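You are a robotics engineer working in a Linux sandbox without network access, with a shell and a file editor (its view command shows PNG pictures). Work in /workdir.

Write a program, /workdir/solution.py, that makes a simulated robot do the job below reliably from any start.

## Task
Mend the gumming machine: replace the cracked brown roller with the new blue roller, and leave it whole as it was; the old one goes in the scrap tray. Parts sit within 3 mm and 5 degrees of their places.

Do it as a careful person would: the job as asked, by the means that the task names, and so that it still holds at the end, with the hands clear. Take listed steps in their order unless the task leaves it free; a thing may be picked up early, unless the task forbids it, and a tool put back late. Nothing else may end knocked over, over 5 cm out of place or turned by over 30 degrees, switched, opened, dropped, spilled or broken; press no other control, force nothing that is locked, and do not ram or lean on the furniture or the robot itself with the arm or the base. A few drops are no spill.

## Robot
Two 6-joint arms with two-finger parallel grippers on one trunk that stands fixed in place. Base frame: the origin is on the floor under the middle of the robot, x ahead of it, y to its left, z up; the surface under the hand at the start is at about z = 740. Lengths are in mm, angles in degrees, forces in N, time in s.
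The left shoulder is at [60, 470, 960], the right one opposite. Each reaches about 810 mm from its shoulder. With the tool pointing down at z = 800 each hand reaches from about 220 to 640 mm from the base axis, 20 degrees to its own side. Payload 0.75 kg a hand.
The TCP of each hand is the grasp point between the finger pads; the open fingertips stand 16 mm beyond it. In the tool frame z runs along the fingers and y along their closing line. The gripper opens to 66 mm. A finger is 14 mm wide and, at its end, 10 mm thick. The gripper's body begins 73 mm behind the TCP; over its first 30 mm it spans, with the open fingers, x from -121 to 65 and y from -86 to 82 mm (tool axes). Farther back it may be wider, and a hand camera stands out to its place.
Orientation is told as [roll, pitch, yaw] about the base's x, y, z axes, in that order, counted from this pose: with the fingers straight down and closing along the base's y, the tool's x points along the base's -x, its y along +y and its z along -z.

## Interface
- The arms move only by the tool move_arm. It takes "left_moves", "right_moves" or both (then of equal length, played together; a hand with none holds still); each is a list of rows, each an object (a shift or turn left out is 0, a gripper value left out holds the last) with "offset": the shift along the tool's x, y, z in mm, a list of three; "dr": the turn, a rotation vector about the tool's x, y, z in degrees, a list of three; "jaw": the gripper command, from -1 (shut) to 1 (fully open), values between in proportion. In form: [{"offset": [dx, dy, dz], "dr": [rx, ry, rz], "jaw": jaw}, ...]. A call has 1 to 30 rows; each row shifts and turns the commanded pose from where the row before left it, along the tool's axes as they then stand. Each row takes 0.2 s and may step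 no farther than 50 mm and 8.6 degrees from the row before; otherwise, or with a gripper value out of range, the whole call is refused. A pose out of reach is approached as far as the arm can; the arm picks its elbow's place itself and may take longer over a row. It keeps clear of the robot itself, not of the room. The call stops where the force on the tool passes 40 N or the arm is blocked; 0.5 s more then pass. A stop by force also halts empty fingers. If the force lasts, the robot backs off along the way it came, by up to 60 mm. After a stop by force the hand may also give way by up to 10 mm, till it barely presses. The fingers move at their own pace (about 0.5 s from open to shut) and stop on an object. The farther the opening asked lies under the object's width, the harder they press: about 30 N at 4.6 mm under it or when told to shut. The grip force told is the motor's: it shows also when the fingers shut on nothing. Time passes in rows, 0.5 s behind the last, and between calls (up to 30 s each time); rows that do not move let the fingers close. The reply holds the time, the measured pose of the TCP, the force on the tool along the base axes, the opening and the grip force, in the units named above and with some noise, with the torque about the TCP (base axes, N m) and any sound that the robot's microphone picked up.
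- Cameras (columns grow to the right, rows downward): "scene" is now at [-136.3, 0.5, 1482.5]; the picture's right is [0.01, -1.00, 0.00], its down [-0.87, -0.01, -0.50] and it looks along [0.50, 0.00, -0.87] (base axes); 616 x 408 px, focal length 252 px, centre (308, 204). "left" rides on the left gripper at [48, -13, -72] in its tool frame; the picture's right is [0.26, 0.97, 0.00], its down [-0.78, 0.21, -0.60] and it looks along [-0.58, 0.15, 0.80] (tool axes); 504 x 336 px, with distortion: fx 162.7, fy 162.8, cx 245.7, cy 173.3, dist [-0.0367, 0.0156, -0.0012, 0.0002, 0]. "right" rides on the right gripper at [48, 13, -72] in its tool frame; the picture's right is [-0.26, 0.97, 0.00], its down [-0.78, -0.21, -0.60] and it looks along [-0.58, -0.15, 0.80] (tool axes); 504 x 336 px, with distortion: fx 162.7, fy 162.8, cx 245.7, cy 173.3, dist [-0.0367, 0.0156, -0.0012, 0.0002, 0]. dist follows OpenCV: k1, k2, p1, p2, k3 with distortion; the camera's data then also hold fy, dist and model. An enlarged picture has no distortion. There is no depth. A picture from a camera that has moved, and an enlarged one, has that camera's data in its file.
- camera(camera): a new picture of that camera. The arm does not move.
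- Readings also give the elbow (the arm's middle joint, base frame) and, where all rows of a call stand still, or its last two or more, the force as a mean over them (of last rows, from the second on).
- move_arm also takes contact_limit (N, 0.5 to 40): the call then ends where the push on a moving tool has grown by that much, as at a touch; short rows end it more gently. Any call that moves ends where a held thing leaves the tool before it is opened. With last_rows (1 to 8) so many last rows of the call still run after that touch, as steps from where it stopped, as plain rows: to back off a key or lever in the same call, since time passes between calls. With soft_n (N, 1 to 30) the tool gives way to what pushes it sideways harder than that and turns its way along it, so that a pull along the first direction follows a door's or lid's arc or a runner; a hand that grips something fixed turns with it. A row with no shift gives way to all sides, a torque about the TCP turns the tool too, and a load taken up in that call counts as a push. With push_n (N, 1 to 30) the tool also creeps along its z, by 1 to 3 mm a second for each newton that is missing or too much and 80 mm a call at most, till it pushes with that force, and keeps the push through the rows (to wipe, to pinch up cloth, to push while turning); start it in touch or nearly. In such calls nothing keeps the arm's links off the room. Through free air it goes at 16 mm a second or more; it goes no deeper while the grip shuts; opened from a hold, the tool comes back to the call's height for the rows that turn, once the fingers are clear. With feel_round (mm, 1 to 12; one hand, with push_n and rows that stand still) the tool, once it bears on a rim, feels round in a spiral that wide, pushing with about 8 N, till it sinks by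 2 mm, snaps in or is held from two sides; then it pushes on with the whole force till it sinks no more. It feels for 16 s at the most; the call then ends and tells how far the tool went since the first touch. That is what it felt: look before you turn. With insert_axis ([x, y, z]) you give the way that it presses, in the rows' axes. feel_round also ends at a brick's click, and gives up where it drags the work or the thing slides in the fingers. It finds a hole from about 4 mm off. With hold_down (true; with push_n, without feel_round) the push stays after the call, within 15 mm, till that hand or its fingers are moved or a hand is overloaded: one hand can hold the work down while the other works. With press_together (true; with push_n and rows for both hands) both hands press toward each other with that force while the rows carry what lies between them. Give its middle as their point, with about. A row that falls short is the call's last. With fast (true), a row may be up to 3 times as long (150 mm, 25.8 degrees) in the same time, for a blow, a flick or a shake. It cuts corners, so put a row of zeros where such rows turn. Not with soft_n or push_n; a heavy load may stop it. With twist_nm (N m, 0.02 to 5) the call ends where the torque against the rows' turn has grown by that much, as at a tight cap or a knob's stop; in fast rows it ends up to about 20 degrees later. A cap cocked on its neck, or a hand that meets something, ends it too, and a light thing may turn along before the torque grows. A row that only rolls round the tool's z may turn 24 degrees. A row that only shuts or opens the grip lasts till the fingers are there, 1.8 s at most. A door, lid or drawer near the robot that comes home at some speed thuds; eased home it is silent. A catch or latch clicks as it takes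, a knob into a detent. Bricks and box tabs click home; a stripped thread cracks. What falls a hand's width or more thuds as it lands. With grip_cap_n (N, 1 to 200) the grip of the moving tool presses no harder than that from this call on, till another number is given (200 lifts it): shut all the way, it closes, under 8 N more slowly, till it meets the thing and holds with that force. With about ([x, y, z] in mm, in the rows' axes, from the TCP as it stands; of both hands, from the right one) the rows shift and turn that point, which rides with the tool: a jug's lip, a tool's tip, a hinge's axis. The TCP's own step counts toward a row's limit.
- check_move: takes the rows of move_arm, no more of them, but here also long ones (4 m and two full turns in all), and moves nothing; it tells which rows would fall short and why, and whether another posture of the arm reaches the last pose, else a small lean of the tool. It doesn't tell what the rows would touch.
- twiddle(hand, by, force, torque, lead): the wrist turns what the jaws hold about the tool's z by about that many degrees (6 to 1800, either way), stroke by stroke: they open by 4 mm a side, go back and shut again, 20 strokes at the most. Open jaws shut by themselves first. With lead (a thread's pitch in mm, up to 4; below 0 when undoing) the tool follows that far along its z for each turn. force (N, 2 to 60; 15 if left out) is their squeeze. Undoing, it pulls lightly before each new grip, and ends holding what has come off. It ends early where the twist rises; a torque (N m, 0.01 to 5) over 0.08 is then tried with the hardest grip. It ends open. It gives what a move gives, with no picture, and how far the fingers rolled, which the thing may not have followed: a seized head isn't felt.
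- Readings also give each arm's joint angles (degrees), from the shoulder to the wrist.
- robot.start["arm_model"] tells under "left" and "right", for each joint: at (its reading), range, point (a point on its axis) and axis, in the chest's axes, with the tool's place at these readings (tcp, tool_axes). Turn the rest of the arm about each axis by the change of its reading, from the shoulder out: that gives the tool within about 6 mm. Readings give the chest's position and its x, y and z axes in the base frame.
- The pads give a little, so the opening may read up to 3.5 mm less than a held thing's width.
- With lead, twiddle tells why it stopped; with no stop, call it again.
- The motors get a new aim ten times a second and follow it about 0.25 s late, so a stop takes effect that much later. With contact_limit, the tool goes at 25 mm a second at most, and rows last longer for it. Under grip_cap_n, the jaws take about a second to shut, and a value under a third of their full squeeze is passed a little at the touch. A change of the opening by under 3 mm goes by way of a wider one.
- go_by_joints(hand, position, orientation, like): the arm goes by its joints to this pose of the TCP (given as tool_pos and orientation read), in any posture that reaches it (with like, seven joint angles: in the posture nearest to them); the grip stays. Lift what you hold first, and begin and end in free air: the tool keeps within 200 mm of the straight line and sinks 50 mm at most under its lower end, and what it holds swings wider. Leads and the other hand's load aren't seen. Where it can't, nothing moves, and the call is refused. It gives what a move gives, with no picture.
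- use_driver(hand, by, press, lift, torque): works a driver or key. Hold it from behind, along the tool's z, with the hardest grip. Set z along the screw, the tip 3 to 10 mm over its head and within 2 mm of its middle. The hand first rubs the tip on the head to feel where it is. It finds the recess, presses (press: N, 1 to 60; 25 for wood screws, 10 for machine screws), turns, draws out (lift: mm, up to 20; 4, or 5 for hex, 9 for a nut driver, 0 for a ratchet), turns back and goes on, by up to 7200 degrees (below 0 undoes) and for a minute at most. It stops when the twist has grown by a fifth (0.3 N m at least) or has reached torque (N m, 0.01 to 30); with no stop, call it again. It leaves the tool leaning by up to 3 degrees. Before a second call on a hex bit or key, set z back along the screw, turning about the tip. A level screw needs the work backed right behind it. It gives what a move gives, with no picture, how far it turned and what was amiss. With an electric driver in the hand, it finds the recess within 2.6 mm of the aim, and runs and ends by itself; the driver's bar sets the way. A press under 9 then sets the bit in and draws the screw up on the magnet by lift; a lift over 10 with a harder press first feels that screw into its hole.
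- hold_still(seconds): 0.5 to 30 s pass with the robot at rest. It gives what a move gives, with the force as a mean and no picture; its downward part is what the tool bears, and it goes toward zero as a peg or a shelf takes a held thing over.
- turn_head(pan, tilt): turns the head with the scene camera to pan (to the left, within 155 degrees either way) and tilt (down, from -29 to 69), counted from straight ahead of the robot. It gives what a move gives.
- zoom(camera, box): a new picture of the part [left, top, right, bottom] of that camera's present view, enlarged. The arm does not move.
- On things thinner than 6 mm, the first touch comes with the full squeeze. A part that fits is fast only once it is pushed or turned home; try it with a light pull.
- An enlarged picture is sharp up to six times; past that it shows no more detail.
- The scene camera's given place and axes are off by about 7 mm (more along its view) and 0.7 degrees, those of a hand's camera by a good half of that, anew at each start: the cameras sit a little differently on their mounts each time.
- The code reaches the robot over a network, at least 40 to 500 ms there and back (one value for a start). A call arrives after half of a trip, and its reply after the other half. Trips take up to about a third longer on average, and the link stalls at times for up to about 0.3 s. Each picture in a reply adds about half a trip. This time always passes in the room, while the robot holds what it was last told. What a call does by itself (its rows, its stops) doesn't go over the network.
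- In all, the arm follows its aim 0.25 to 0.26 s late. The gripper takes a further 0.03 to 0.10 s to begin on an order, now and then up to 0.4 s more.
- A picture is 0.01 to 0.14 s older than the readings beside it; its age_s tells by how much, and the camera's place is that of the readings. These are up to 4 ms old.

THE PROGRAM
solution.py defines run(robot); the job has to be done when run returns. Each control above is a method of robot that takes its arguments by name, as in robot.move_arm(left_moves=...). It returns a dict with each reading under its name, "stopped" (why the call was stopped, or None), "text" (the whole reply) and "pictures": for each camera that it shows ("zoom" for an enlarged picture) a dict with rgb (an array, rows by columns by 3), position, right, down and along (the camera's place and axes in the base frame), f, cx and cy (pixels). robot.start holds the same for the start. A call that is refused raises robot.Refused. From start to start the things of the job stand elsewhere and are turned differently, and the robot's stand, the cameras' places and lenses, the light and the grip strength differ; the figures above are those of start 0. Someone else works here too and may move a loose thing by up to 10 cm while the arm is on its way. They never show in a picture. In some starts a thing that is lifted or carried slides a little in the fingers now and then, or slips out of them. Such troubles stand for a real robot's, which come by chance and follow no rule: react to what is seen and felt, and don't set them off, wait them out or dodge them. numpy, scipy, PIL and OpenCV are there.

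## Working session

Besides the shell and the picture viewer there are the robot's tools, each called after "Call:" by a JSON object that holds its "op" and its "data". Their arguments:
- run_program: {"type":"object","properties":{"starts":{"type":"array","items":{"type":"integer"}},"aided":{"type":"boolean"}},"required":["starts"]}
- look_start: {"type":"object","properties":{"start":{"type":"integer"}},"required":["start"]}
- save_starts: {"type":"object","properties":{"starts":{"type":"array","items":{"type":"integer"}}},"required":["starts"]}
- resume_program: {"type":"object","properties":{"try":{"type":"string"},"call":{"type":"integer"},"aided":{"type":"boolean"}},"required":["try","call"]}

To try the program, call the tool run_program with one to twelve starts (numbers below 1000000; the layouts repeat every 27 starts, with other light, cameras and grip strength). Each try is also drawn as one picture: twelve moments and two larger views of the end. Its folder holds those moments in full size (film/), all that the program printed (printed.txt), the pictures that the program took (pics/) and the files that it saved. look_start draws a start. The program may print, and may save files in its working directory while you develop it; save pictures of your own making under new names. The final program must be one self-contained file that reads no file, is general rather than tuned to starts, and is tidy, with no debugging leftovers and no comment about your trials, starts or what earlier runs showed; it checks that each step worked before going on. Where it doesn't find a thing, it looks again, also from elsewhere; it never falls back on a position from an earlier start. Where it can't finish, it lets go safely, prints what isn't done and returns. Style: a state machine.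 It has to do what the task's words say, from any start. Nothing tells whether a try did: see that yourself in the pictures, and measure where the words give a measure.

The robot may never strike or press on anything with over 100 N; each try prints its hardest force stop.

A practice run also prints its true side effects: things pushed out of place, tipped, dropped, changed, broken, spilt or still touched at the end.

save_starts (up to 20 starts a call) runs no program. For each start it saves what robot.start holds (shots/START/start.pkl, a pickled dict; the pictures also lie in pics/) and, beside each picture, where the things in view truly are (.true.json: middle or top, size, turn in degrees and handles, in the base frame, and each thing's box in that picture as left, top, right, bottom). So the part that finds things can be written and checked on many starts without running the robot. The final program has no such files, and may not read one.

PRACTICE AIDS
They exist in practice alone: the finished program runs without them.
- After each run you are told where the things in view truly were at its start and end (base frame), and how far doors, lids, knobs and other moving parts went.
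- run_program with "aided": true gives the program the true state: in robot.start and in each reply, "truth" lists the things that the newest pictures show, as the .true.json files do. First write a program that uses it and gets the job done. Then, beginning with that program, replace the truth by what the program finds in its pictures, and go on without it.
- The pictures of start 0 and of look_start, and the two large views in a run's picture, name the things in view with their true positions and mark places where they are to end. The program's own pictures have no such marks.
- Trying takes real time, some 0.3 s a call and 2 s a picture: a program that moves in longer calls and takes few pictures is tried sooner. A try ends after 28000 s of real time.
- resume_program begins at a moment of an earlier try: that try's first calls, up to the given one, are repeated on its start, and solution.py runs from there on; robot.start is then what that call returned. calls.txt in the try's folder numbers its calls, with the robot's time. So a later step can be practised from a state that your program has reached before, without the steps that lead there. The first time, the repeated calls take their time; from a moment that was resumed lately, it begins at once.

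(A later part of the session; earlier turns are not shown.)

```bash
cd /workdir/dev; cat p6_hand.py p7_world.py
```

```text
class Hand(Drive):
    """An arm with what its camera has shown of where the fingers truly are."""

    # Spreads of the joints' zero errors, of the tool's shift and turn on the wrist and of the shoulder's place,
    FAULTS = np.array([2, 2.5, 3.5, 5, 3.5, 3.5, 2, 2, 2.5, 0.6, 0.6, 0.6, 7, 7, 3])
    LOCAL = np.diag([1.2, 1.2, 1.2, 0.3, 0.3, 0.3]) ** 2      # and of what these leave unexplained.

    def __init__(self, robot, side):
        super().__init__(robot, side)
        self.lens = View(robot.start['pictures'][side], side, 1)
        self.mount = self.told_mount = inv(self.read) @ self.lens.told
        self.held, self.grip, self.loads, self.calibrated = None, None, 0, False
        self.faults, self.sightings = np.zeros(len(self.FAULTS)), []
        typical = pose((430, -self.sign * 150, 900), POINTING_DOWN)
        self.note(typical, typical, np.diag([10, 10, 10, 30, 30, 30]) ** 2.0)

    def pictured(self, picture):
        """A picture's camera data tell how the motors read when it was taken."""
        self.read = View(picture, self.side, 1).told @ inv(self.told_mount)

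    def modelled(self, q, faults):
        x = faults * self.FAULTS
        return shifted(self.forward(q + x[:6]) @ step(x[6:12]), x[12:])

    def slopes(self, q):
        base = self.modelled(q, self.faults)
        return np.array([gap(base, self.modelled(q, self.faults + d)) for d in np.eye(len(self.faults)) * 0.01]).T * 100

    def likeness(self, q, load):
        """How far the unexplained error at these joint angles goes with that at each sighting."""
        apart = np.sum((np.array([s[0] for s in self.sightings]) - q) ** 2, 1)
        same = np.array([s[1] == load for s in self.sightings])
        return np.exp(-apart / 1250) * (0.8 + 0.2 * same) + 0.15 * np.exp(-apart / 18) * same

    def note(self, read, true, scatter):
        """Takes up that the tool was seen at the true pose while the motors read the other."""
        self.sightings = self.sightings[:1] + self.sightings[1:][-29:]
        self.sightings.append((self.joints(read), self.loads, true, scatter + np.diag([0.25] * 3 + [0.07] * 3) ** 2))
        rest = np.kron([self.likeness(*s[:2]) for s in self.sightings], self.LOCAL)
        rest += linalg.block_diag(*[s[3] for s in self.sightings])
        for _ in range(3 if len(self.sightings) < 5 else 1):
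            self.table = np.vstack([self.slopes(s[0]) for s in self.sightings])
            misses = np.concatenate([gap(self.modelled(s[0], self.faults), s[2]) for s in self.sightings])
            self.inverse = np.linalg.inv(self.table @ self.table.T + rest)
            self.weights = self.inverse @ (misses + self.table @ self.faults)
            self.faults = self.table.T @ self.weights

    def truly(self, q):
        local = self.LOCAL @ (self.likeness(q, self.loads) @ self.weights.reshape(-1, 6))
        return bridged(self.modelled(q, self.faults), local)

    @property
    def tool(self):
        return self.truly(self.joints(self.read))

    def doubt(self):
        """The scatter of the tool's true pose."""
        q = self.joints(self.read)
        slopes = self.slopes(q)
        link = slopes @ self.table.T + np.kron(self.likeness(q, self.loads), self.LOCAL)
        return slopes @ slopes.T + 1.15 * self.LOCAL - link @ self.inverse @ link.T

    def joints_for(self, true):
        """The readings at which the tool truly has a pose, or comes nearest to it."""
        x = self.faults * self.FAULTS
        goal = true
        for _ in range(3):
            bare = shifted(goal, -x[12:]) @ inv(step(x[6:12]))
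            q = self.joints(self.within_reach(bare, 604)) - x[:6]
            goal = bridged(true, gap(self.truly(q), self.modelled(q, self.faults)))
        return q

    def as_read(self, true):
        return self.forward(self.joints_for(true))

    def strain(self, tools):
        """For each true pose: how near it takes the joints to their limits (inf beyond them)."""
        x = self.faults * self.FAULTS
        bare = shifted(tools, -x[12:]) @ inv(step(x[6:12]))
        _, shoulder, elbow, roll, pitch, spin = np.moveaxis(self.joints(bare) - x[:6], -1, 0)
        beyond = (np.linalg.norm(self.wrist(bare), axis=-1) > 601) | (elbow < 30) | (elbow > 160) | (shoulder > 67.5)
        beyond |= (pitch < 20) | (pitch > 120) | (np.abs(roll) > 100) | (np.abs(spin) > 165)
        return np.where(beyond, np.inf, 3 * ramp(elbow, 58, 30) ** 2 + 2 * ramp(pitch, 40, 20) + ramp(np.abs(spin), 120, 165))

    def go(self, *path, pace=35.0, opening=None):
        """Moves the true tool along straight lines through the poses."""
        reads, last = [], self.tool
        for goal in path:
            count = rows_for(last, goal, 70, 25)
            reads += [self.as_read(between(last, goal, (i + 1) / count)) for i in range(count)]
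            last = goal
        self.run(reads, pace, opening)

    def go_exactly(self, goal, within=1.2, tries=4):
        if np.linalg.norm(self.miss(self.as_read(goal))) > 4:
            self.go(goal, pace=12)
        self.settle(self.as_read(goal), within, tries)

    def swing(self, start, goal):
        """The poses from one pose to another, turning about the vertical the way round that the wrist allows."""
        change, M = self.joints(goal) - self.joints(start), goal[:3, :3] @ start[:3, :3].T
        near = self.sign * (change[0] - change[5])
        yaw = near + wrap(np.degrees(np.arctan2(M[1, 0] - M[0, 1], M[0, 0] + M[1, 1])) - near)
        unturned = pose(goal[:3, 3], turn(Z * -yaw) @ goal[:3, :3])
        shares = np.linspace(0, 1, 2 + int(abs(yaw) // 20))[1:]
        return [bridged(between(start, unturned, share), np.r_[0, 0, 0, Z * yaw * share]) for share in shares]

    def creep(self, goal, most, stride=6.0, until=None):
        """Goes straight up or down to a pose in strides. Against what resists it leans along the vertical alone,
        by `most` newtons more than its load at the most. Tells whether it got there, or heard the sound `until`."""
        way, load = np.sign(goal[2, 3] - self.tool[2, 3]), self.lift
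        self.heard = []
        for _ in range(60):
            left = (goal[2, 3] - self.tool[2, 3]) * way
            if left < 1 or until and any(until in sound for sound in self.heard):
                return True
            if (self.lift - load) * way > most:
                break
            ahead = shifted(goal, -Z * way * max(left - stride, 0))
            self.nudge(self.as_read(ahead), 0.9, 0)
            self.lift += way * np.clip(0.4 * ((ahead[2, 3] - self.tool[2, 3]) * way - 0.1 * stride), -3, 2.5)
        return False


# ---------------------------------------------------------------- what is where

BENCH = 740.0
CELL = 2.0
CELLS = grid(np.arange(140, 800, CELL), np.arange(-660, 620, CELL), [BENCH]).reshape(330, 640, 3)
WORK_AREA = grid((220, 740), (-560, 520), [BENCH])
FINGER_VIEW = np.array([(-120, 0, 0), (40, 0, 20), (0, 50, 0), (0, -50, 0)])

# How far a thing may be from where it is thought to be, along and about its own axes.
GUESS_SPREADS = {'furniture': (6, 6, 0, 0, 0, 4), 'roller': (7, 9, 5, 5, 0, 5), 'pipe': (6, 9, 1, 1, 0, 4), 'cap': (4, 4, 0, 0, 0, 15)}
LOOSE_SPREADS = {'furniture': (3, 3, 0, 0, 0, 1.5), 'roller': (3, 3, 3, 3, 0, 2), 'pipe': (3, 3, 0.5, 0.3, 0, 2), 'cap': (3, 3, 0.5, 0, 0, 6)}
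HELD_SPREADS = {'roller': (0.3, 2, 1.5, 2.5, 0, 0.3), 'pipe': (0.3, 2, 1.5, 2.5, 1, 0.3), 'cap': (0.4, 1.5, 1.5, 3, 0.7, 0.7)}
SEATED_SPREADS = {'roller': (0, 0, 3, 1, 0, 0), 'pipe': (0, 0.5, 3, 1, 0, 0), 'cap': (0.5, 1.5, 2.5, 2, 2, 2)}
STAYING_SPREADS = (2, 2, 0, 0, 0, 1.5)


def kind_of(name):
    return PARTS[name].kind if name in PARTS else 'furniture'


def cell_of(points):
    index = np.rint((points[..., :2] - CELLS[0, 0, :2]) / CELL).astype(int)
    return np.clip(index[..., 0], 0, CELLS.shape[0] - 1), np.clip(index[..., 1], 0, CELLS.shape[1] - 1)


def disc(radius):
    return cv2.getStructuringElement(cv2.MORPH_ELLIPSE, (2 * int(round(radius / CELL)) + 1,) * 2)


def along_sight(eye, point, height):
    """Where a camera's line of sight to a point has a height."""
    return eye[:3, 3] + (point - eye[:3, 3]) * (np.asarray(height)[..., None] - eye[2, 3]) / (point[..., 2:] - eye[2, 3])


def rod_pose(middle, axis):
    across = unit(np.cross(axis, Z))
    return pose(middle, np.c_[across, unit(axis), np.cross(across, unit(axis))])


def height_map(things):
    heights = np.zeros(CELLS.shape[:2], np.float32)
    for name, T in things:
        corners, eye = apply(T, SHAPES[name].corners), T[:3, 3] + Z * 1e6
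        area = tuple(slice(a, b + 1) for a, b in zip(cell_of(corners.min(0)), cell_of(corners.max(0))))
        reach = SHAPES[name].hits(apply(inv(T), eye), (CELLS[area].reshape(-1, 3) - eye) @ T[:3, :3])[0]
        heights[area] = np.maximum(heights[area], ((1 - reach) * (eye[2] - BENCH)).reshape(heights[area].shape))
    return heights


class World:
    """Keeps the poses of the things and brings them up to date from pictures."""

    def __init__(self, robot, hands):
        self.robot, self.hands, self.poses = robot, hands, {}
        self.lens, self.scene_error, self.colour = None, np.eye(4), {}
        self.bench = self.clutter = self.fixtures = self.intact = None

    def turn_head(self, pan, tilt):
        self.robot.turn_head(pan=pan, tilt=tilt)
        self.lens = View(self.robot.camera(camera='scene')['pictures']['scene'], 'scene', 1)

    def camera(self, name):
        if name == 'scene':
            return self.lens.told @ self.scene_error
        return self.hands[name].tool @ self.hands[name].mount

    def corners(self, name):
        return apply(self.poses[name], SHAPES[name].corners)

    def seat(self, name):
        return self.poses['machine'] @ PARTS[name].seat

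    def goal(self, name):
        return self.poses['tray'] @ pose(Z * (4 + PARTS[name].foot)) if name == 'brown roller' else self.seat(name)

    def holder(self):
        return next((hand for hand in self.hands.values() if hand.held), None)

    def bodies(self, poses, tools):
        """The shapes and poses of everything known, the grippers included, and the poses of the cameras."""
        shapes, frames = {name: SHAPES[name] for name in poses}, dict(poses, scene=self.camera('scene'))
        for side, tool in tools.items():
            hand = self.hands[side]
            frames[side] = tool @ hand.mount
            for name, shape, shift in ((' +', FINGERS[1], 0.5), (' -', FINGERS[-1], -0.5), (' body', BODIES[side], 0)):
                shapes[side + name], frames[side + name] = shape, tool @ pose(Y * shift * hand.opening)
        return shapes, frames

    def now(self):
        """The tools' poses; what they hold goes with them."""
        tools = {side: hand.tool for side, hand in self.hands.items()}
        for side, hand in self.hands.items():
            if hand.held:
                self.poses[hand.held] = tools[side] @ hand.grip
        return tools

    def bench_colour(self, camera, picture):
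        """The bench's colour in a picture, from the spots where nothing known covers it."""
        view, eye = View(picture, camera, 1), self.camera(camera)
        pixels = np.stack(np.meshgrid(*[np.linspace(4, n - 5, 30) for n in view.size]), -1).reshape(-1, 2)
        rays = np.c_[(pixels - view.centre) / view.f, np.ones(len(pixels))] @ eye[:3, :3].T
        spots = eye[:3, 3] + rays * ((BENCH - eye[2, 3]) / np.minimum(rays[:, 2:], -1e-3))
        colours = sample(view.rgb, pixels)
        middle = self.poses['machine'][:3, 3] if 'machine' in self.poses else WORK_AREA.mean(0)
        bare = (np.abs(spots[:, 0] - middle[0]) < 150) & (np.abs(spots[:, 1] - middle[1] - 50) < 400)
        shapes, frames = self.bodies(self.poses, self.now())
        for name, shape in shapes.items():
            T = inv(frames[name])
            bare &= shape.hits(apply(T, eye[:3, 3]), rays @ T[:3, :3].T)[0] == np.inf
        known = self.colour.get(camera)
        if known is not None:
            red, yellow, light = tones(colours / known)
            bare &= (np.hypot(red, yellow) < 0.3) & (light > -0.7)
        if bare.sum() < 12:
            return self.colour.get(camera, self.colour.get('scene', np.median(colours, 0)))
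        colours = colours[bare]
        self.colour[camera] = np.median(colours[colours.mean(1) >= np.percentile(colours.mean(1), 35)], 0)
        return self.colour[camera]

    def snap(self, camera, points, margin=1.25):
        """A picture enlarged on some points."""
        lens = self.lens if camera == 'scene' else self.hands[camera].lens
        pixels = np.clip(lens.pixels(apply(inv(self.camera(camera)), points)), 0, lens.size)
        half = lens.size / 2 * np.clip(np.max(np.ptp(pixels, axis=0) * margin / lens.size), 1 / 6, 0.8)
        middle = np.clip((pixels.min(0) + pixels.max(0)) / 2, half, lens.size - half)
        reply = self.robot.zoom(camera=camera, box=[float(v) for v in (*(middle - half), *(middle + half))])
        picture = reply['pictures']['zoom']
        if camera != 'scene':
            self.hands[camera].pictured(picture)
        return View(picture, camera, self.bench_colour(camera, picture))

    def fit(self, views, loose, hand=None, fixed=(), rough=True, slack=1.5, seed=0):
        """Fits the poses of loose things (each with its spreads), and the hand's, to the views."""
        tools = self.now()
        root = np.linalg.cholesky(hand.doubt() * slack ** 2 + np.diag([0.6] * 3 + [0.2] * 3) ** 2) if hand else None
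        free = {name: np.flatnonzero(spread) for name, spread in loose.items()}
        spread = np.concatenate([np.ones(6 if hand else 0), *[np.asarray(loose[n], float)[free[n]] for n in loose]])

        def place(x):
            poses, moved = dict(self.poses), dict(tools)
            if hand:
                moved[hand.side], x = bridged(tools[hand.side], root @ x[:6]), x[6:]
                if hand.held:
                    poses[hand.held] = moved[hand.side] @ hand.grip
            for name, index in free.items():
                change = np.zeros(6)
                change[index], x = x[:len(index)], x[len(index):]
                poses[name] = poses[name] @ step(change)
            return self.bodies(poses, moved)[1]

        fit = Fit(views, self.bodies(self.poses, tools)[0], [*loose, *fixed], place, spread, rough, seed)
        if hand:
            fit.tool = fit.frames[hand.side + ' body']
            fit.scatter = root @ np.linalg.inv(fit.information)[:6, :6] @ root.T
        return fit

    def look(self, hand, loose=(), from_afar=False):
        """Measures where the hand truly is, and where the loose things named lie or how they sit in the hand.
        Returns how well the pictures bear out each thing that should show in them."""
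        views = [self.snap(hand.side, apply(hand.tool, FINGER_VIEW))]
        if from_afar:
            views.append(self.snap('scene', np.vstack([self.corners('machine'), self.corners(hand.held)]), 1.1))
        spreads = {name: np.array((HELD_SPREADS if name == hand.held else LOOSE_SPREADS)[kind_of(name)]) for name in loose}
        fixed = [n for n in self.poses if n not in loose and n != hand.held and (n not in PARTS or self.in_machine(n))]
        fits = []
        for seed, slack in enumerate((1, 1.8, 1, 3)):
            fits.append(self.fit(views, {n: s * slack for n, s in spreads.items()}, hand, fixed, True, 1.5 * slack, seed))
            fit = max(fits, key=lambda f: f.score + sum(f.support[n] for n in loose))
            if fit.score > 0.5 and all(fit.support[n] > 0.5 for n in loose):
                break
        support = {n: fit.support[n] for n in fit.fitted if fit.count[n] > 5}
        if fit.score > 0.35:
            hand.note(hand.read, fit.tool, fit.scatter)
            for name in loose:
                if support.get(name, 0) > 0.3:
                    self.poses[name] = fit.frames[name]
                    if name == hand.held:
                        hand.grip = inv(fit.tool) @ fit.frames[name]
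        self.now()
        return support

    def guesses(self, name, view, height, count=3):
        """The likeliest few poses of a thing that lies level with its origin so high over the bench."""
        to_camera = inv(self.camera(view.camera))
        spots, yaws = CELLS[35:290:3, 50:590:3].reshape(-1, 3) + Z * height, np.arange(-90, 90, 7.5)
        spots = spots[view.inside(view.pixels(apply(to_camera, spots)))]
        scores = np.zeros((len(spots), len(yaws)))
        for material, weight, shown, beside in marks(name):
            chance = cv2.GaussianBlur(likeness(material, view.rgb).astype(np.float32), (0, 0), 1.5)
            for i, yaw in enumerate(yaws):
                offsets = np.vstack([shown, beside]) @ (to_camera[:3, :3] @ turn(Z * yaw)).T
                pixels = view.pixels(apply(to_camera, spots)[:, None] + offsets)
                values = sample(chance, pixels)
                scores[:, i] += weight * (values[:, :len(shown)].mean(1) - values[:, len(shown):].mean(1))
        for other, T in self.poses.items():
            if other != name and other in PARTS and name in PARTS and PARTS[other].kind == PARTS[name].kind:
                scores[np.linalg.norm(view.pixels(apply(to_camera, spots)) - view.pixels(apply(to_camera, T[:3, 3])), axis=1)
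                       < 18 * view.f[0] / apply(to_camera, T[:3, 3])[2]] = 0
        if self.fixtures is not None and name in PARTS:
            scores[self.fixtures[cell_of(along_sight(self.camera(view.camera), spots, BENCH))] > 0] = 0
        found = []
        while len(found) < count and scores.size and scores.max() > 0.15:
            spot, yaw = np.unravel_index(np.argmax(scores), scores.shape)
            found.append(flat(*spots[spot], yaws[yaw]))
            scores[np.linalg.norm(spots - spots[spot], axis=1) < 45] = 0
        return found

    def find_machine(self):
        """Finds the machine with its parts in it. It stands level on the bench, which shows the scene camera's error."""
        names = ['machine', *(name for name in PARTS if name != 'blue roller')]
        seats = {name: PARTS[name].seat if name in PARTS else np.eye(4) for name in names}
        for guess in self.guesses('machine', self.snap('scene', WORK_AREA, 1), 0):
            view, eye = self.snap('scene', apply(guess, SHAPES['machine'].corners)), self.camera('scene')
            for seed in range(3):
                fit = Fit([view], {name: SHAPES[name] for name in names}, names,
                          lambda x: dict({name: guess @ step(x) @ seats[name] for name in names}, scene=eye),
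                          [12, 8, 12, 0.8, 0.8, 4], True, seed)
                if fit.score > 0.55:
                    seen = fit.frames['machine']
                    level = flat(*along_sight(eye, seen[:3, 3], BENCH), yaw_of(seen))
                    self.scene_error = inv(self.lens.told) @ level @ inv(seen) @ eye
                    self.poses.update({name: level @ seats[name] for name in names})
                    self.intact = view, self.camera('scene')
                    return True
        return False

    def confirm(self, name, guess, view, spreads, least=0.5):
        """Fits one thing to a view, starting from a guess. Keeps the result if the picture bears it out."""
        before = self.poses.get(name)
        self.poses[name] = guess
        for seed in range(2):
            fit = self.fit([view], {name: spreads}, seed=seed)
            if fit.support[name] > least:
                self.poses[name] = fit.frames[name]
                return True
        self.poses[name] = before
        if before is None:
            del self.poses[name]
        return False

    def stayed(self, name, wide):
        """Whether a loose thing still shows where it was, or else is hidden."""
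        fit = self.fit([wide], {name: STAYING_SPREADS}, rough=False)
        return fit.support[name] > 0.25 or fit.count[name] < 0.2 * SHAPES[name].length.sum() / 25

    def relocate(self, name, wide):
        """Brings a loose thing's pose up to date: it is sought where it was, and then all over a wide view."""
        if name in self.poses:
            last = self.poses[name]
            if self.confirm(name, last, wide, STAYING_SPREADS, 0.45):
                return True
            if self.confirm(name, last, self.snap(wide.camera, self.corners(name), 1.4), STAYING_SPREADS):
                return True
            del self.poses[name]
        return self.find(name, wide)

    def find(self, name, wide):
        """Looks for a thing all over a wide view, and at the likely places closely."""
        kind = kind_of(name)
        height = {'furniture': 0, 'roller': 22, 'pipe': 9, 'cap': 12}[kind]
        for guess in self.guesses(name, wide, height):
            close = self.snap(wide.camera, apply(guess, SHAPES[name].corners), 1.4)
            if self.confirm(name, guess, close, GUESS_SPREADS[kind]):
                if kind in ('roller', 'pipe'):
                    self.confirm(name, self.borne(name, self.camera(wide.camera)), close, (2, 2, 0.5, 0.5, 0, 1))
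                return True
        return False

    def end_play(self, name, view):
        """How far along its axis a seated roller lies from where the intact machine had its roller, or None if
        its ends don't show."""
        seat, shifts = self.seat(name), np.arange(-5, 5.1, 0.25)

        def ends(view, eye, shifts):
            down = unit(np.cross(seat[:3, 3] - eye[:3, 3], seat[:3, 1]))
            along = np.outer(BOTH, np.arange(81, 93.6, 0.5)) + np.reshape(shifts, (-1, 1, 1))
            points = seat[:3, 3] + along[..., None, None] * seat[:3, 1] - np.arange(9)[:, None] * down * np.sign(down[2])
            light = sample(np.log(view.rgb.mean(2) + 0.2), view.pixels(apply(inv(eye), points)))
            return unit(np.diff(light, axis=2).reshape(len(along), 2, -1))
        match = np.sum(ends(*self.intact, [0]) * ends(view, self.camera('scene'), shifts), 2).mean(1)
        return shifts[np.argmax(match)] if match.max() > 0.35 else None

    def inspect(self, name, view):
        """Measures how a part that was put into the machine sits there. Tells whether it shows."""
        if not self.confirm(name, self.poses[name], view, SEATED_SPREADS[kind_of(name)], 0.4):
            return False
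        play = self.end_play(name, view) if kind_of(name) == 'roller' else None
        if play is not None:
            self.poses[name] = shifted(self.poses[name], Y * (play + self.seat(name)[1, 3] - self.poses[name][1, 3]))
        return True

    def borne(self, name, eye):
        """One picture leaves a rod's ends free along the lines of sight. This gives the pose in which both halves bear
        on what lies under them."""
        heights = height_map(thing for thing in self.poses.items() if thing[0] != name)
        ends = [along_sight(eye, apply(self.poses[name], Y * 112 * end), BENCH + np.arange(6, 150, 1.5)) for end in BOTH]
        first, second = np.reshape(np.broadcast_arrays(ends[0][:, None], ends[1]), (2, -1, 3))
        stretch = np.abs(np.linalg.norm(first - second, axis=1) - 224)
        near = stretch < max(6, stretch.min() + 1)
        middle, axis, stretch = (first + second)[near] / 2, unit(first - second)[near], stretch[near]
        ys, share = np.linspace(-112, 112, 58), np.array([-0.8, -0.45, 0, 0.45, 0.8])
        radius = np.where(np.abs(ys) < 90, PARTS[name].foot, 8.5)[:, None, None]
        belly = (middle[:, None, None] + axis[:, None, None] * ys[:, None, None] + radius
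                 * (unit(np.cross(axis, Z))[:, None, None] * share[:, None] - Z * np.sqrt(1 - share[:, None] ** 2)))
        gaps = (belly[..., 2] - BENCH - heights[cell_of(belly)]).reshape(len(middle), 2, -1).min(2)
        best = np.argmin(np.abs(gaps).sum(1) + 0.7 * stretch + 3 * np.abs(axis[:, 2]))
        return rod_pose(middle[best], axis[best])

    def map_bench(self, wide):
        """Maps the bench's top, and what stands on it that is none of the things known."""
        smooth = cv2.GaussianBlur(wide.rgb, (0, 0), 1.0)
        red, yellow, light = tones(smooth)
        slope = np.linalg.norm(np.gradient(np.log(smooth + 0.03), axis=(0, 1)), axis=0).max(2)
        plain = (np.hypot(red, yellow) < 0.16) & (light > -0.6) & (light < 0.3) & (slope < 0.03)
        to_camera = inv(self.camera('scene'))
        covered = np.zeros(plain.shape, np.uint8)
        for name, T in self.poses.items():
            for solid in SHAPES[name].solids:
                pixels = wide.pixels(apply(to_camera @ T, solid.corners))
                cv2.fillConvexPoly(covered, cv2.convexHull(np.rint(pixels).astype(np.int32)), 1)
        pixels = wide.pixels(apply(to_camera, CELLS))
        plain, covered = [((sample(m.astype(np.float32), pixels) > 0.5) & wide.inside(pixels)).astype(np.uint8) for m in (plain, covered)]
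        labels = ndimage.label(cv2.morphologyEx(plain & ~covered, cv2.MORPH_OPEN, disc(4)))[0]
        by_machine = labels[cell_of(apply(self.poses['machine'], grid((-80, -70, 0, 160), np.arange(-170, 171, 10), [0])))]
        bare = np.isin(labels, by_machine[by_machine > 0]).astype(np.uint8)
        if not bare.any():
            raise Setback("the bench doesn't show")
        bench = cv2.fillConvexPoly(np.zeros_like(bare), cv2.convexHull(cv2.findNonZero(bare)), 1)
        self.bench = bench if self.bench is None else self.bench | bench
        strange = cv2.morphologyEx(1 - (bare | plain & self.bench | cv2.dilate(covered, disc(12))), cv2.MORPH_OPEN, disc(7))
        behind = CELLS[..., 0] > self.poses['machine'][0, 3] + 70
        tall = cv2.morphologyEx((1 - (bare | cv2.dilate(covered, disc(12)))) * behind, cv2.MORPH_OPEN, np.ones((80, 25), np.uint8))
        self.clutter = np.maximum(30.0 * (strange & (self.bench | behind)), 270.0 * tall).astype(np.float32)
        if self.fixtures is None:
            self.fixtures = cv2.dilate(strange, disc(10))

    def in_machine(self, name):
        """Whether a part lies in or on the machine."""
        if name not in self.poses:
            return False
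        x, y, z = apply(inv(self.poses['machine']), self.poses[name][:3, 3])
        return abs(x) < 45 and abs(y) < 125 and z > 28

    def covers(self, other, name):
        """Whether one part has to be out of the machine before another can get to its goal."""
        if other not in PARTS or other == name or not self.in_machine(other) or name == 'brown roller' and not self.in_machine(name):
            return False
        return other == 'brown roller' or PARTS[other].seat[2, 3] > PARTS[name].seat[2, 3]

    def done(self, name):
        """Whether a part lies where the job wants it."""
        if name not in self.poses or 'tray' not in self.poses or self.holder() and self.holder().held == name:
            return False
        if name == 'brown roller':
            return bool(np.all(np.abs(apply(inv(self.poses['tray']) @ self.poses[name], [Y * 115, Y * -115])) < (62, 142, 32)))
        T = inv(self.seat(name)) @ self.poses[name]
        straight = np.abs(T[1, 1]) if kind_of(name) == 'roller' else min(abs(T[0, 0]), abs(T[1, 1]), T[2, 2])
        return np.linalg.norm(T[:3, 3]) < 2.6 and straight > np.cos(np.radians(4))

    def next_part(self):
        return next((name for name in PARTS if not self.done(name)), None)
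```

```bash
cd /workdir/dev; cat p8_plan.py; cat p9_job.py
```

```text
# ---------------------------------------------------------------- choosing hands, grips and places

CRUISE = BENCH + 190        # the tool's height when it goes across
MARGINS = (2, 4, 8, 12, 16)

# The hand takes the part, turned by `taken`, with the tool at `grip` on it, and brings it to `place`.
Move = namedtuple('Move', 'cost name hand grip taken place')


def cruising(tools):
    return shifted(tools, Z * np.maximum(CRUISE - tools[..., 2, 3:], 0))


def backed_off(tool, distance):
    """A pose so far from a grip on the way by which the open fingers come and go."""
    return shifted(tool, unit(Z - tool[:3, 1] * tool[2, 1]) * distance)


def grip_on(lean, slide, dip):
    """The tool's pose on a part: closing along the part's x, leaning along its y, the fingertips so far past its middle."""
    R = turn(X * lean) @ turn(Z * 90) @ POINTING_DOWN
    return pose((0, slide - (R @ (3, 0, 8))[1], -dip - min((R @ (x, 0, 15.7))[2] for x in (-2, 8))), R)


def grips_for(name):
    """The grips on a part, their costs, and the turns that leave the part the same."""
    part, leans = PARTS[name], (-16, -8, 0, 8, 16, 23, 30, 37, 44)
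    flips = [pose(R=turn(Z * flip)) for flip in (0, 180)]
    rolls = [pose(R=turn(Y * roll)) @ flip for roll in (0, -12, 12, -24, 24) for flip in flips]
    if part.kind == 'cap':
        grips = [(pose(Z * 4, turn(X * quarter)) @ flip @ grip_on(lean, 0, 4), 0.0)
                 for quarter in (0, 90, 180, 270) for lean in (-34, -25, *leans) for flip in flips]
    else:
        grips = [(grip_on(lean, slide, dip), (slide / 30) ** 2 * (part.weight + 0.5) + 0.25 * (16 - dip) * (part.kind == 'roller'))
                 for lean in leans for slide in (0, -12, 12, -25, 25, -40, 40) for dip in ((6.5,) if part.kind == 'pipe' else (16, 11))]
    if part.kind == 'pipe':
        grips = [(roll @ grip, cost) for grip, cost in grips for roll in rolls]
    return *map(np.array, zip(*grips)), np.array(rolls if part.kind == 'roller' else [np.eye(4)])


def open_width(name):
    return min(PARTS[name].width + 20, 66)


def gripper_points(hand, name):
    """Points on the fingertips, on the rest of the fingers and on the gripper's body, as it opens and shuts on a part."""
    def fingers(z, x0, x1, inner, outer):
        return grid((x0, x1), np.outer(BOTH, (PARTS[name].width / 2 + inner, open_width(name) / 2 + outer)).ravel(), [z])
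    tips = np.vstack([fingers(15.7, -2, 8, 0, 5), fingers(2, -7, 11, 0, 10)])
    shanks = np.vstack([fingers(-14, -13, 14, 3, 15), fingers(-34, -17, 18, 6, 26), fingers(-54, -22, 22, 9, 39)])
    body = np.vstack([grid((-28, -9, 9, 28), np.linspace(-86, 86, 11), [-73]), grid((-28, 28), (-86, 0, 86), [-102]),
                      grid(np.linspace(-121, -45, 6), (-24, -8, 8, 24), [-80]), grid([-121], (-24, 24), [-135]),
                      grid((42, 66), hand.sign * 13 + np.array([-11, 11]), (-68, -90)), grid((-35, 35), (-35, 35), (-150, -220))])
    return tips, shanks, body


class Planner:
    """Finds ways to move one part among the other things, which are mapped as heights over the bench.
    It leaves room for the moves booked for other parts, and can reckon without one of the things."""

    def __init__(self, world, name, booked, without=None):
        self.world, self.name, self.hands = world, name, list(world.hands.values())
        self.others, self.earlier = [move for other, move in booked.items() if move and other != name], booked.get(name)
        things = [(other, T) for other, T in world.poses.items() if other not in (name, without) and not world.covers(other, name)]
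        self.heights = np.maximum(world.clutter, height_map(things + [(move.name, move.place) for move in self.others]))
        self.widened = np.stack([cv2.dilate(self.heights, disc(margin)) for margin in MARGINS], -1)
        self.grips, grip_costs, self.turns = grips_for(name)
        holder = world.holder()
        if holder and holder.held == name:
            self.grips, grip_costs = np.vstack([self.grips, [inv(holder.grip)]]), np.r_[grip_costs, np.inf]
            self.taking = np.full((2, len(self.turns), len(self.grips)), np.inf)
            self.taking[self.hands.index(holder), 0, -1] = 0
        else:
            self.taking = np.array([self.costs(hand, world.poses[name][None])[0] for hand in self.hands]) + grip_costs
        self.finishing = np.array([self.costs(hand, world.goal(name)[None])[0].min(0) for hand in self.hands]) + grip_costs

    def crowding(self, hand, tools):
        """For each pose: how near the gripper comes to other things (inf if too near). Fingertips may graze the bench."""
        cost = np.zeros(len(tools))
        for points, raised, least, ample in zip(gripper_points(hand, self.name), (4, 0, 0), (3.5, 3.5, 6), (10, 12, 16)):
            alive = np.isfinite(cost)
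            placed = points @ tools[alive, :3, :3].transpose(0, 2, 1) + tools[alive, None, :3, 3] + Z * raised
            room = np.minimum(placed[..., 2:] - BENCH - self.widened[cell_of(placed)], MARGINS).max(2).min(1)
            cost[alive] += np.where(room < least, np.inf, 5 * ramp(room, ample, least) ** 2)
        return cost

    def costs(self, hand, poses, wanted=True):
        """The cost of each pose of the part, turn of it and wanted grip on it."""
        tools = poses[:, None, None] @ self.turns[:, None] @ self.grips
        tried = wanted & (tools[..., 2, 2] < -0.62) & (np.linalg.norm(hand.wrist(tools), axis=-1) < 620)
        costs, tools = np.full(tried.shape, np.inf), tools[tried]
        lean, roll = np.degrees(np.arcsin(np.clip(tools[:, 2, :2].T, -1, 1)))
        cost = 0.02 * np.abs(lean + 8) + 0.07 * np.abs(roll) + np.maximum(hand.strain(tools), 0.5 * hand.strain(cruising(tools)))
        cost[np.isfinite(cost)] += self.crowding(hand, tools[np.isfinite(cost)])
        costs[tried] = cost
        return costs

    def cheapest(self, places, onward):
        """The best move to one of the places, each given with its cost and the cheapest first, or None.
        With onward, the place must allow for a second move to the part's goal."""
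        first, second = self.taking.min(1), self.finishing
        best, least = Move(np.inf, *[None] * 5), first.min() + (0.5 * second.min() if onward else 0)
        for at in range(0, len(places), 16):
            costs, poses = map(np.array, zip(*places[at:at + 16]))
            if costs[0] + least + 0.8 >= best.cost:
                break
            there = np.array([self.costs(hand, poses, np.isfinite(first[h]) | np.isfinite(second[h])) for h, hand in enumerate(self.hands)])
            if onward:
                costs = costs + 0.5 * (there + second[:, None, None]).min((0, 2, 3))
            total = there + first[:, None, None] + costs[:, None, None]
            h, place, turned, grip = np.unravel_index(np.argmin(total), total.shape)
            if total.min() < best.cost:
                best = Move(total.min(), self.name, self.hands[h], self.grips[grip], self.turns[np.argmin(self.taking[h, :, grip])],
                            poses[place] @ self.turns[turned])
        return best if best.hand else None

    def headroom(self):
        """For each cell: how high a thing may stand there without being in the way of the booked moves."""
        headroom = np.full(self.heights.shape, 1000, np.float32)
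        for move in self.others:
            for T in (self.world.poses[move.name] @ move.taken, move.place):
                points = apply(T @ move.grip, np.vstack(gripper_points(move.hand, move.name)))
                np.minimum.at(headroom, cell_of(points), points[:, 2] - BENCH - 10)
        return cv2.erode(headroom, disc(8))

    def spots(self):
        """Places to lay the part down for a while, each with its cost, the cheapest first."""
        part, world, headroom = PARTS[self.name], self.world, self.headroom()
        half = SHAPES[self.name].corners.max(0)
        outline = grid((-half[0], half[0]), np.linspace(-half[1], half[1], 3 + int(half[1] // 10)), [0])
        space = CELL * np.minimum(ndimage.distance_transform_edt((self.heights == 0) & (headroom > 2 * part.foot)),
                                  ndimage.distance_transform_edt(world.bench) * 0.6)
        middles = apply(world.poses['machine'], grid(np.arange(-210, 40, 10), np.arange(-360, 361, 15), [part.foot]))
        for costs in (self.taking, self.finishing):
            reaches = [np.linalg.norm(middles - hand.shoulder, axis=1) for hand, cost in zip(self.hands, costs) if np.isfinite(cost).any()]
            middles = middles[np.min(reaches + [np.full(len(middles), np.inf)], 0) < 740]
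        spots = []
        for yaw in np.arange(-90, 90, 30 if part.kind == 'cap' else 10):
            margins = space[cell_of(middles[:, None] + outline @ turn(Z * yaw).T)].min(1)
            costs = 5 * ramp(margins, 28, 6) ** 2 + 0.01 * abs(yaw) + 0.004 * np.abs(middles[:, 1] - world.poses['machine'][1, 3])
            spots += [(cost + 6 * (part.kind == 'roller'), *middle, yaw) for cost, middle in zip(costs[margins > 6], middles[margins > 6])]
        spots.sort()
        kept = set((np.linspace(0, 1, 240) ** 2 * len(spots)).astype(int))
        booked = (*self.earlier.place[:2, 3], yaw_of(self.earlier.place)) if self.earlier else (0, 0, 0)
        spots = [(cost, flat(x, y, z, yaw)) for i, (cost, x, y, z, yaw) in enumerate(spots)
                 if i in kept or np.hypot(x - booked[0], y - booked[1]) < 20 and abs(wrap(yaw - booked[2], 180)) < 1]
        if part.kind == 'cap':
            spots += [(cost + 10, T @ pose(R=turn(X * side * 90))) for cost, T in spots[::4] for side in BOTH]
        if part.kind == 'roller' and 'rest' in world.poses:
            for x in NOTCHES:
                T = world.poses['rest'] @ pose((x, 0, 3 + 1.5 * part.foot))
                under = cell_of(apply(T, outline))
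                if self.widened[under][:, 2].max() < 23 and headroom[under].min() > 3 + 2.5 * part.foot:
                    spots.append((0.0, T))
        return sorted(spots, key=lambda spot: spot[0])

    def straight(self):
        return self.cheapest([(0.0, self.world.goal(self.name))], False)

    def aside(self):
        return self.cheapest(self.spots(), True)


def plan(world, name, to_goal, booked):
    """The next move to get a part to its goal, or else out of the way, or None. The room is shared out among the moves
    to come, which are kept in `booked`; the big parts have first choice. A neighbour that leaves no room is moved first."""
    def attempt(part, to_goal, booked, without=None):
        planner = Planner(world, part, booked, without)
        return to_goal and planner.straight() or planner.aside()

    move, task = to_goal and Planner(world, name, {}).straight(), world.next_part()
    if not move:
        for _ in range(1 if booked else 2):
            for part in PARTS:
                aside = part == name or world.covers(part, task)
                booked[part] = attempt(part, not aside, booked) if aside or not world.done(part) else None
        move = booked[name] or attempt(name, False, {})
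    for other in PARTS:
        if not move and not world.holder() and other != name and not world.in_machine(other) and not world.done(other):
            wanted = attempt(name, to_goal, {}, other)
            move = wanted and attempt(other, False, {name: wanted})
    if move:
        booked.pop(move.name, None)
    return move


# ---------------------------------------------------------------- the job

ORDER = ('brown roller', 'blue roller', 'steel roller', 'pipe', 'left cap', 'right cap')
LOOSE_SPREADS = {'roller': (3, 3, 3, 3, 0, 2), 'pipe': (3, 3, 0.5, 0.3, 0, 2), 'cap': (3, 3, 0.5, 0, 0, 6)}
HELD_SPREADS = {'roller': (0.3, 2, 1.5, 2.5, 0, 0.3), 'pipe': (0.3, 2, 1.5, 2.5, 1, 0.3), 'cap': (0.4, 1.5, 1.5, 3, 0.7, 0.7)}
SEATED_SPREADS = {'roller': (0, 2, 3, 1, 0, 0), 'pipe': (0, 1, 3, 1, 0, 0), 'cap': (0.5, 1.5, 2.5, 2, 2, 2)}


class Job:
    """A state machine: each state is a method that does one step, checks it and returns the next state."""

    def __init__(self, robot):
        self.robot = robot
        self.hands = {side: Hand(robot, side) for side in ('left', 'right')}
        self.world = World(robot, self.hands)
        self.move, self.setbacks, self.tries, self.unchecked = None, 0, 0, set()

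    def run(self):
        state = self.prepare
        while state:
            try:
                state = state()
            except (Setback, self.robot.Refused) as trouble:
                print(f'{state.__name__}: {trouble}')
                self.setbacks += 1
                state = None if state == self.give_up else self.recover if self.setbacks < 20 else self.give_up

    # ------------------------------------------------------------ helpers

    def withdraw(self, hand):
        """Takes a hand up and out of the scene camera's way."""
        home = pose((240, -hand.sign * 470, 1060), POINTING_DOWN)
        if np.linalg.norm(hand.tool[:3, 3] - home[:3, 3]) > 40:
            above = cruising(hand.tool)
            hand.go(above, *hand.swing(above, home), pace=45)

    def goal(self, name):
        if name == 'brown roller':
            return self.world.poses['tray'] @ pose(Z * (4 + PARTS[name].foot))
        return self.world.seat(name)

    def done(self, name):
        if name not in self.world.poses:
            return False
        if name == 'brown roller':
            return 'tray' in self.world.poses and self.world.in_tray(name)
        distance, angle = self.world.off_seat(name)
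        return distance < 2.3 and angle < 3.5

    def holding(self, hand):
        return hand.held is not None and abs(hand.opening + 1 - PARTS[hand.held].width) < 4.5

    def check_hold(self):
        if not self.holding(self.move.hand):
            raise Setback(f'the {self.move.name} is no longer between the fingers')

    def above_place(self, height):
        return shifted(self.move.place @ inv(self.move.hand.grip), Z * height)

    def entry_height(self):
        """How far over its seat a part hangs just clear of the posts."""
        part = PARTS[self.move.name]
        return POST_TOP + 3 + {'roller': 8, 'pipe': 9, 'cap': 12}[part.kind] - part.seat[2, 3]

    def look_at_load(self, from_afar):
        name = self.move.name
        self.check_hold()
        support = self.world.look(self.move.hand, name, HELD_SPREADS[PARTS[name].kind], from_afar)
        self.world.now()
        return support

    # ------------------------------------------------------------ states

    def prepare(self):
        for hand in self.hands.values():
            self.withdraw(hand)
        for pan, tilt in ((0, 50), (-12, 44), (12, 56)):
            self.world.turn_head(pan, tilt)
            if 'machine' in self.world.poses or self.world.find_machine():
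                return self.calibrate
        print("The gumming machine isn't to be seen.")
        return self.give_up

    def calibrate(self):
        """Each hand's camera looks at its own fingers, for its place on the hand, and at the machine, for the arm's errors."""
        world = self.world
        for hand in self.hands.values():
            for aside, height in ((190, 250), (150, 230), (230, 220)):
                if hand.calibrated:
                    break
                goal = world.poses['machine'] @ pose((-40, -hand.sign * aside, height), turn(Z * 90 * hand.sign) @ POINTING_DOWN)
                hand.go(*hand.swing(hand.tool, hand.within_reach(goal, 570)), opening=66)
                view = world.snap(hand.side, apply(hand.tool, grid((-14, 14), (-45, 45), (-10, 20))))
                tips = {side: finger_tip(side) for side in BOTH}
                fit = Fit([view], {str(s): tips[s] for s in BOTH}, [str(s) for s in BOTH],
                          lambda x: {hand.side: step(x) @ hand.told_mount, **{str(s): pose(Y * s * hand.opening / 2) for s in BOTH}},
                          [4, 4, 4, 0.2, 0.2, 0.2])
                if fit.score > 0.4:
                    hand.mount = fit.frames[hand.side]
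                    hand.calibrated = world.look(hand).get('machine', 0) > 0.45
            self.withdraw(hand)
            if not hand.calibrated:
                raise Setback(f"the {hand.side} camera doesn't make out its fingers and the machine")
        return self.survey

    def survey(self):
        """With the hands out of the way: are the things where they were left? If not, where?"""
        world = self.world
        for hand in self.hands.values():
            self.withdraw(hand)
        if self.unchecked:
            close = world.snap('scene', world.corners('machine'))
            for name in self.unchecked:
                if not world.confirm(name, world.poses[name], close, SEATED_SPREADS[PARTS[name].kind], 0.4):
                    del world.poses[name]
            self.unchecked = set()
        wide = world.snap('scene', WORK_AREA, 1)
        for name in ('tray', 'rest', *PARTS):
            if not world.in_machine(name) and not (name in world.poses and world.confirm(name, world.poses[name], wide, (2, 2, 0, 0, 0, 1.5), 0.4)):
                world.find(name, wide)
        world.map_bench(wide)
        missing = [name for name in ('tray', *PARTS) if name not in world.poses]
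        if missing:
            raise Setback('not found: ' + ', '.join(missing))
        return self.choose

    def choose(self):
        """The next part that isn't where it belongs goes there, once those that lie over it are laid aside."""
        world = self.world
        name = next((name for name in ORDER if not self.done(name)), None)
        if name is None:
            print('The machine is whole again with the blue roller in it, and the brown one is in the scrap tray.')
            return None
        over = [other for other in ORDER if world.in_machine(other) and PARTS[other].seat[2, 3] > PARTS[name].seat[2, 3]]
        if over and (name != 'brown roller' or world.in_machine(name)):
            self.move = self.plan_clearing(over)
        else:
            planner = Planner(world, name, world.poses)
            self.move = planner.straight_to(self.goal(name)) or planner.parking(self.goal(name))
        if self.move is None:
            raise Setback(f'no way is free to go on with the {name}')
        return self.reach

    def plan_clearing(self, names):
        """Shares out the room among the parts that must come out, the biggest first. Returns the move of the topmost."""
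        world, laid, move = self.world, {}, None
        for i, name in enumerate(names):
            poses = {n: T for n, T in {**world.poses, **laid}.items() if n not in names[i + 1:]}
            poses.update({name: world.poses[name]})
            move = Planner(world, name, poses).parking(world.seat(name))
            if move is None:
                return None
            laid[name] = move.place
        return move

    def reach(self):
        """Brings the open hand over the part, looking on the way."""
        name, hand, world = self.move.name, self.move.hand, self.world
        hold, planned = self.move.taken @ self.move.grip, world.poses[name]
        hand.go(*hand.swing(hand.tool, cruising(shifted(planned @ hold, Z * 60))), opening=66)
        spreads = None if world.in_machine(name) else np.array(LOOSE_SPREADS[PARTS[name].kind])
        for height in (70, 30, 28):
            before = inv(hand.tool) @ world.poses[name]
            hand.go_exactly(shifted(world.poses[name] @ hold, Z * height), 3, 2)
            before = inv(hand.tool) @ world.poses[name]
            support = world.look(hand, name, spreads)
            if support.get(name, 0) < 0.3:
                raise Setback(f"the {name} isn't where it was")
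            if height < 50 and np.linalg.norm(unstep(inv(before) @ inv(hand.tool) @ world.poses[name]) * LEVER) < 2.5:
                break
        return self.grasp

    def grasp(self):
        name, hand = self.move.name, self.move.hand
        tool = self.world.poses[name] @ self.move.taken @ self.move.grip
        hand.send([hand.aim], open_width(name))
        hand.go(shifted(tool, Z * 5), pace=10)
        hand.settle(hand.as_read(shifted(tool, Z * 5)), 1.5, 3)
        hand.creep(tool, 3, 5)
        hand.send([hand.aim] * 2, 0)
        held = inv(hand.tool) @ self.world.poses[name] @ self.move.taken
        planned = inv(self.move.grip)
        hand.held, hand.grip = name, pose(held[:3, 3] * (1, 0, 1) + planned[:3, 3] * Y, planned[:3, :3])
        hand.loads += 1
        if not self.holding(hand):
            raise Setback(f'the fingers missed the {name}')
        hand.lift = PARTS[name].weight
        return self.lift

    def lift(self):
        name, hand, world = self.move.name, self.move.hand, self.world
        world.now()
        height = 12
        if world.in_machine(name):
            height = max(world.seat(name)[2, 3] + self.entry_height() - world.poses[name][2, 3], 0) + 3
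        free = hand.creep(shifted(hand.tool, Z * height), 18)
        hand.lift = PARTS[name].weight
        if not free:
            raise Setback(f"the {name} doesn't come free")
        hand.go(cruising(shifted(hand.tool, Z * 10)), pace=20)
        self.check_hold()
        return self.carry

    def carry(self):
        name, hand, world = self.move.name, self.move.hand, self.world
        seating = np.linalg.norm(self.move.place[:3, 3] - world.seat(name)[:3, 3]) < 1
        above = self.above_place(self.entry_height() + 25 if seating else 55)
        hand.go(*hand.swing(hand.tool, cruising(above)), above, pace=28)
        support = self.look_at_load(seating)
        self.tries = 0
        return self.align if seating else self.lay

    def lay(self):
        """Sets the part down by feel."""
        hand = self.move.hand
        hand.go(self.above_place(10), pace=12)
        hand.settle(hand.as_read(self.above_place(10)), 2, 3)
        if hand.creep(self.above_place(-15), PARTS[self.move.name].weight + 1.5, 3):
            raise Setback(f'nothing bears the {self.move.name}')
        return self.release

    def align(self):
        """Hangs the part just over the slots."""
        name, hand = self.move.name, self.move.hand
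        half = 10 if PARTS[name].kind == 'cap' else 105
        ends = np.array([Y * half, Y * -half])
        allowed = {'roller': (2.2, 2, 3), 'pipe': (1.1, 1, 2.5), 'cap': (1, 1.4, 2.5)}[PARTS[name].kind]
        for _ in range(5):
            hand.go_exactly(self.above_place(self.entry_height()), 0.9, 6)
            self.look_at_load(True)
            misses = apply(inv(shifted(self.move.place, Z * self.entry_height())) @ self.world.poses[name], ends) - ends
            if np.all(np.abs(misses) < allowed):
                break
        return self.insert

    def insert(self):
        name, hand = self.move.name, self.move.hand
        part, entry = PARTS[name], self.entry_height()
        entered = hand.creep(self.above_place(entry - 8), part.weight + 2.5, 3)
        if entered and part.kind == 'cap':
            entered = hand.creep(self.above_place(-12), 22, 3, 'snap')
        elif entered:
            entered = hand.creep(self.above_place(7), part.weight + 6)
            if entered and part.kind == 'roller':
                hand.lift = part.weight
                self.centre()
            entered = entered and not hand.creep(self.above_place(-8), part.weight + 3, 3)
        if entered:
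            self.unchecked.add(name)
            return self.release
        self.tries += 1
        if self.tries > 5:
            raise Setback(f"the {name} doesn't go in")
        hand.lift = part.weight
        hand.creep(self.above_place(entry + 3), 15)
        hand.lift = part.weight
        self.look_at_load(True)
        return self.align

    def centre(self):
        """Evens out a roller's end play just over its seat."""
        hand = self.move.hand
        for _ in range(3):
            self.look_at_load(True)
            if abs((inv(self.move.place) @ self.world.poses[self.move.name])[1, 3]) < 0.9:
                break
            hand.settle(hand.as_read(self.above_place(7)), 0.9, 4)

    def release(self):
        name, hand, world = self.move.name, self.move.hand, self.world
        world.now()
        hand.lift = 0.0
        hand.relax()
        hand.send([hand.aim], open_width(name))
        hand.held = None
        hand.loads += 1
        if name not in self.unchecked:
            world.poses[name] = flat(*world.poses[name][:2, 3], self.move.place[2, 3], yaw_of(world.poses[name]))
        elif PARTS[name].kind == 'roller':
            world.poses[name] = shifted(world.seat(name), Y * (world.poses[name][1, 3] - world.seat(name)[1, 3]))
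        else:
            world.poses[name] = world.seat(name)
        hand.go(shifted(hand.tool, Z * 35), pace=10)
        return self.survey

    def recover(self):
        for hand in self.hands.values():
            if hand.held:
                return self.give_up
        return self.survey if all(hand.calibrated for hand in self.hands.values()) else self.prepare

    def give_up(self):
        print('Not done: ' + ', '.join(name for name in ORDER if not self.done(name)))
        return None


def run(robot):
    Job(robot).run()
```

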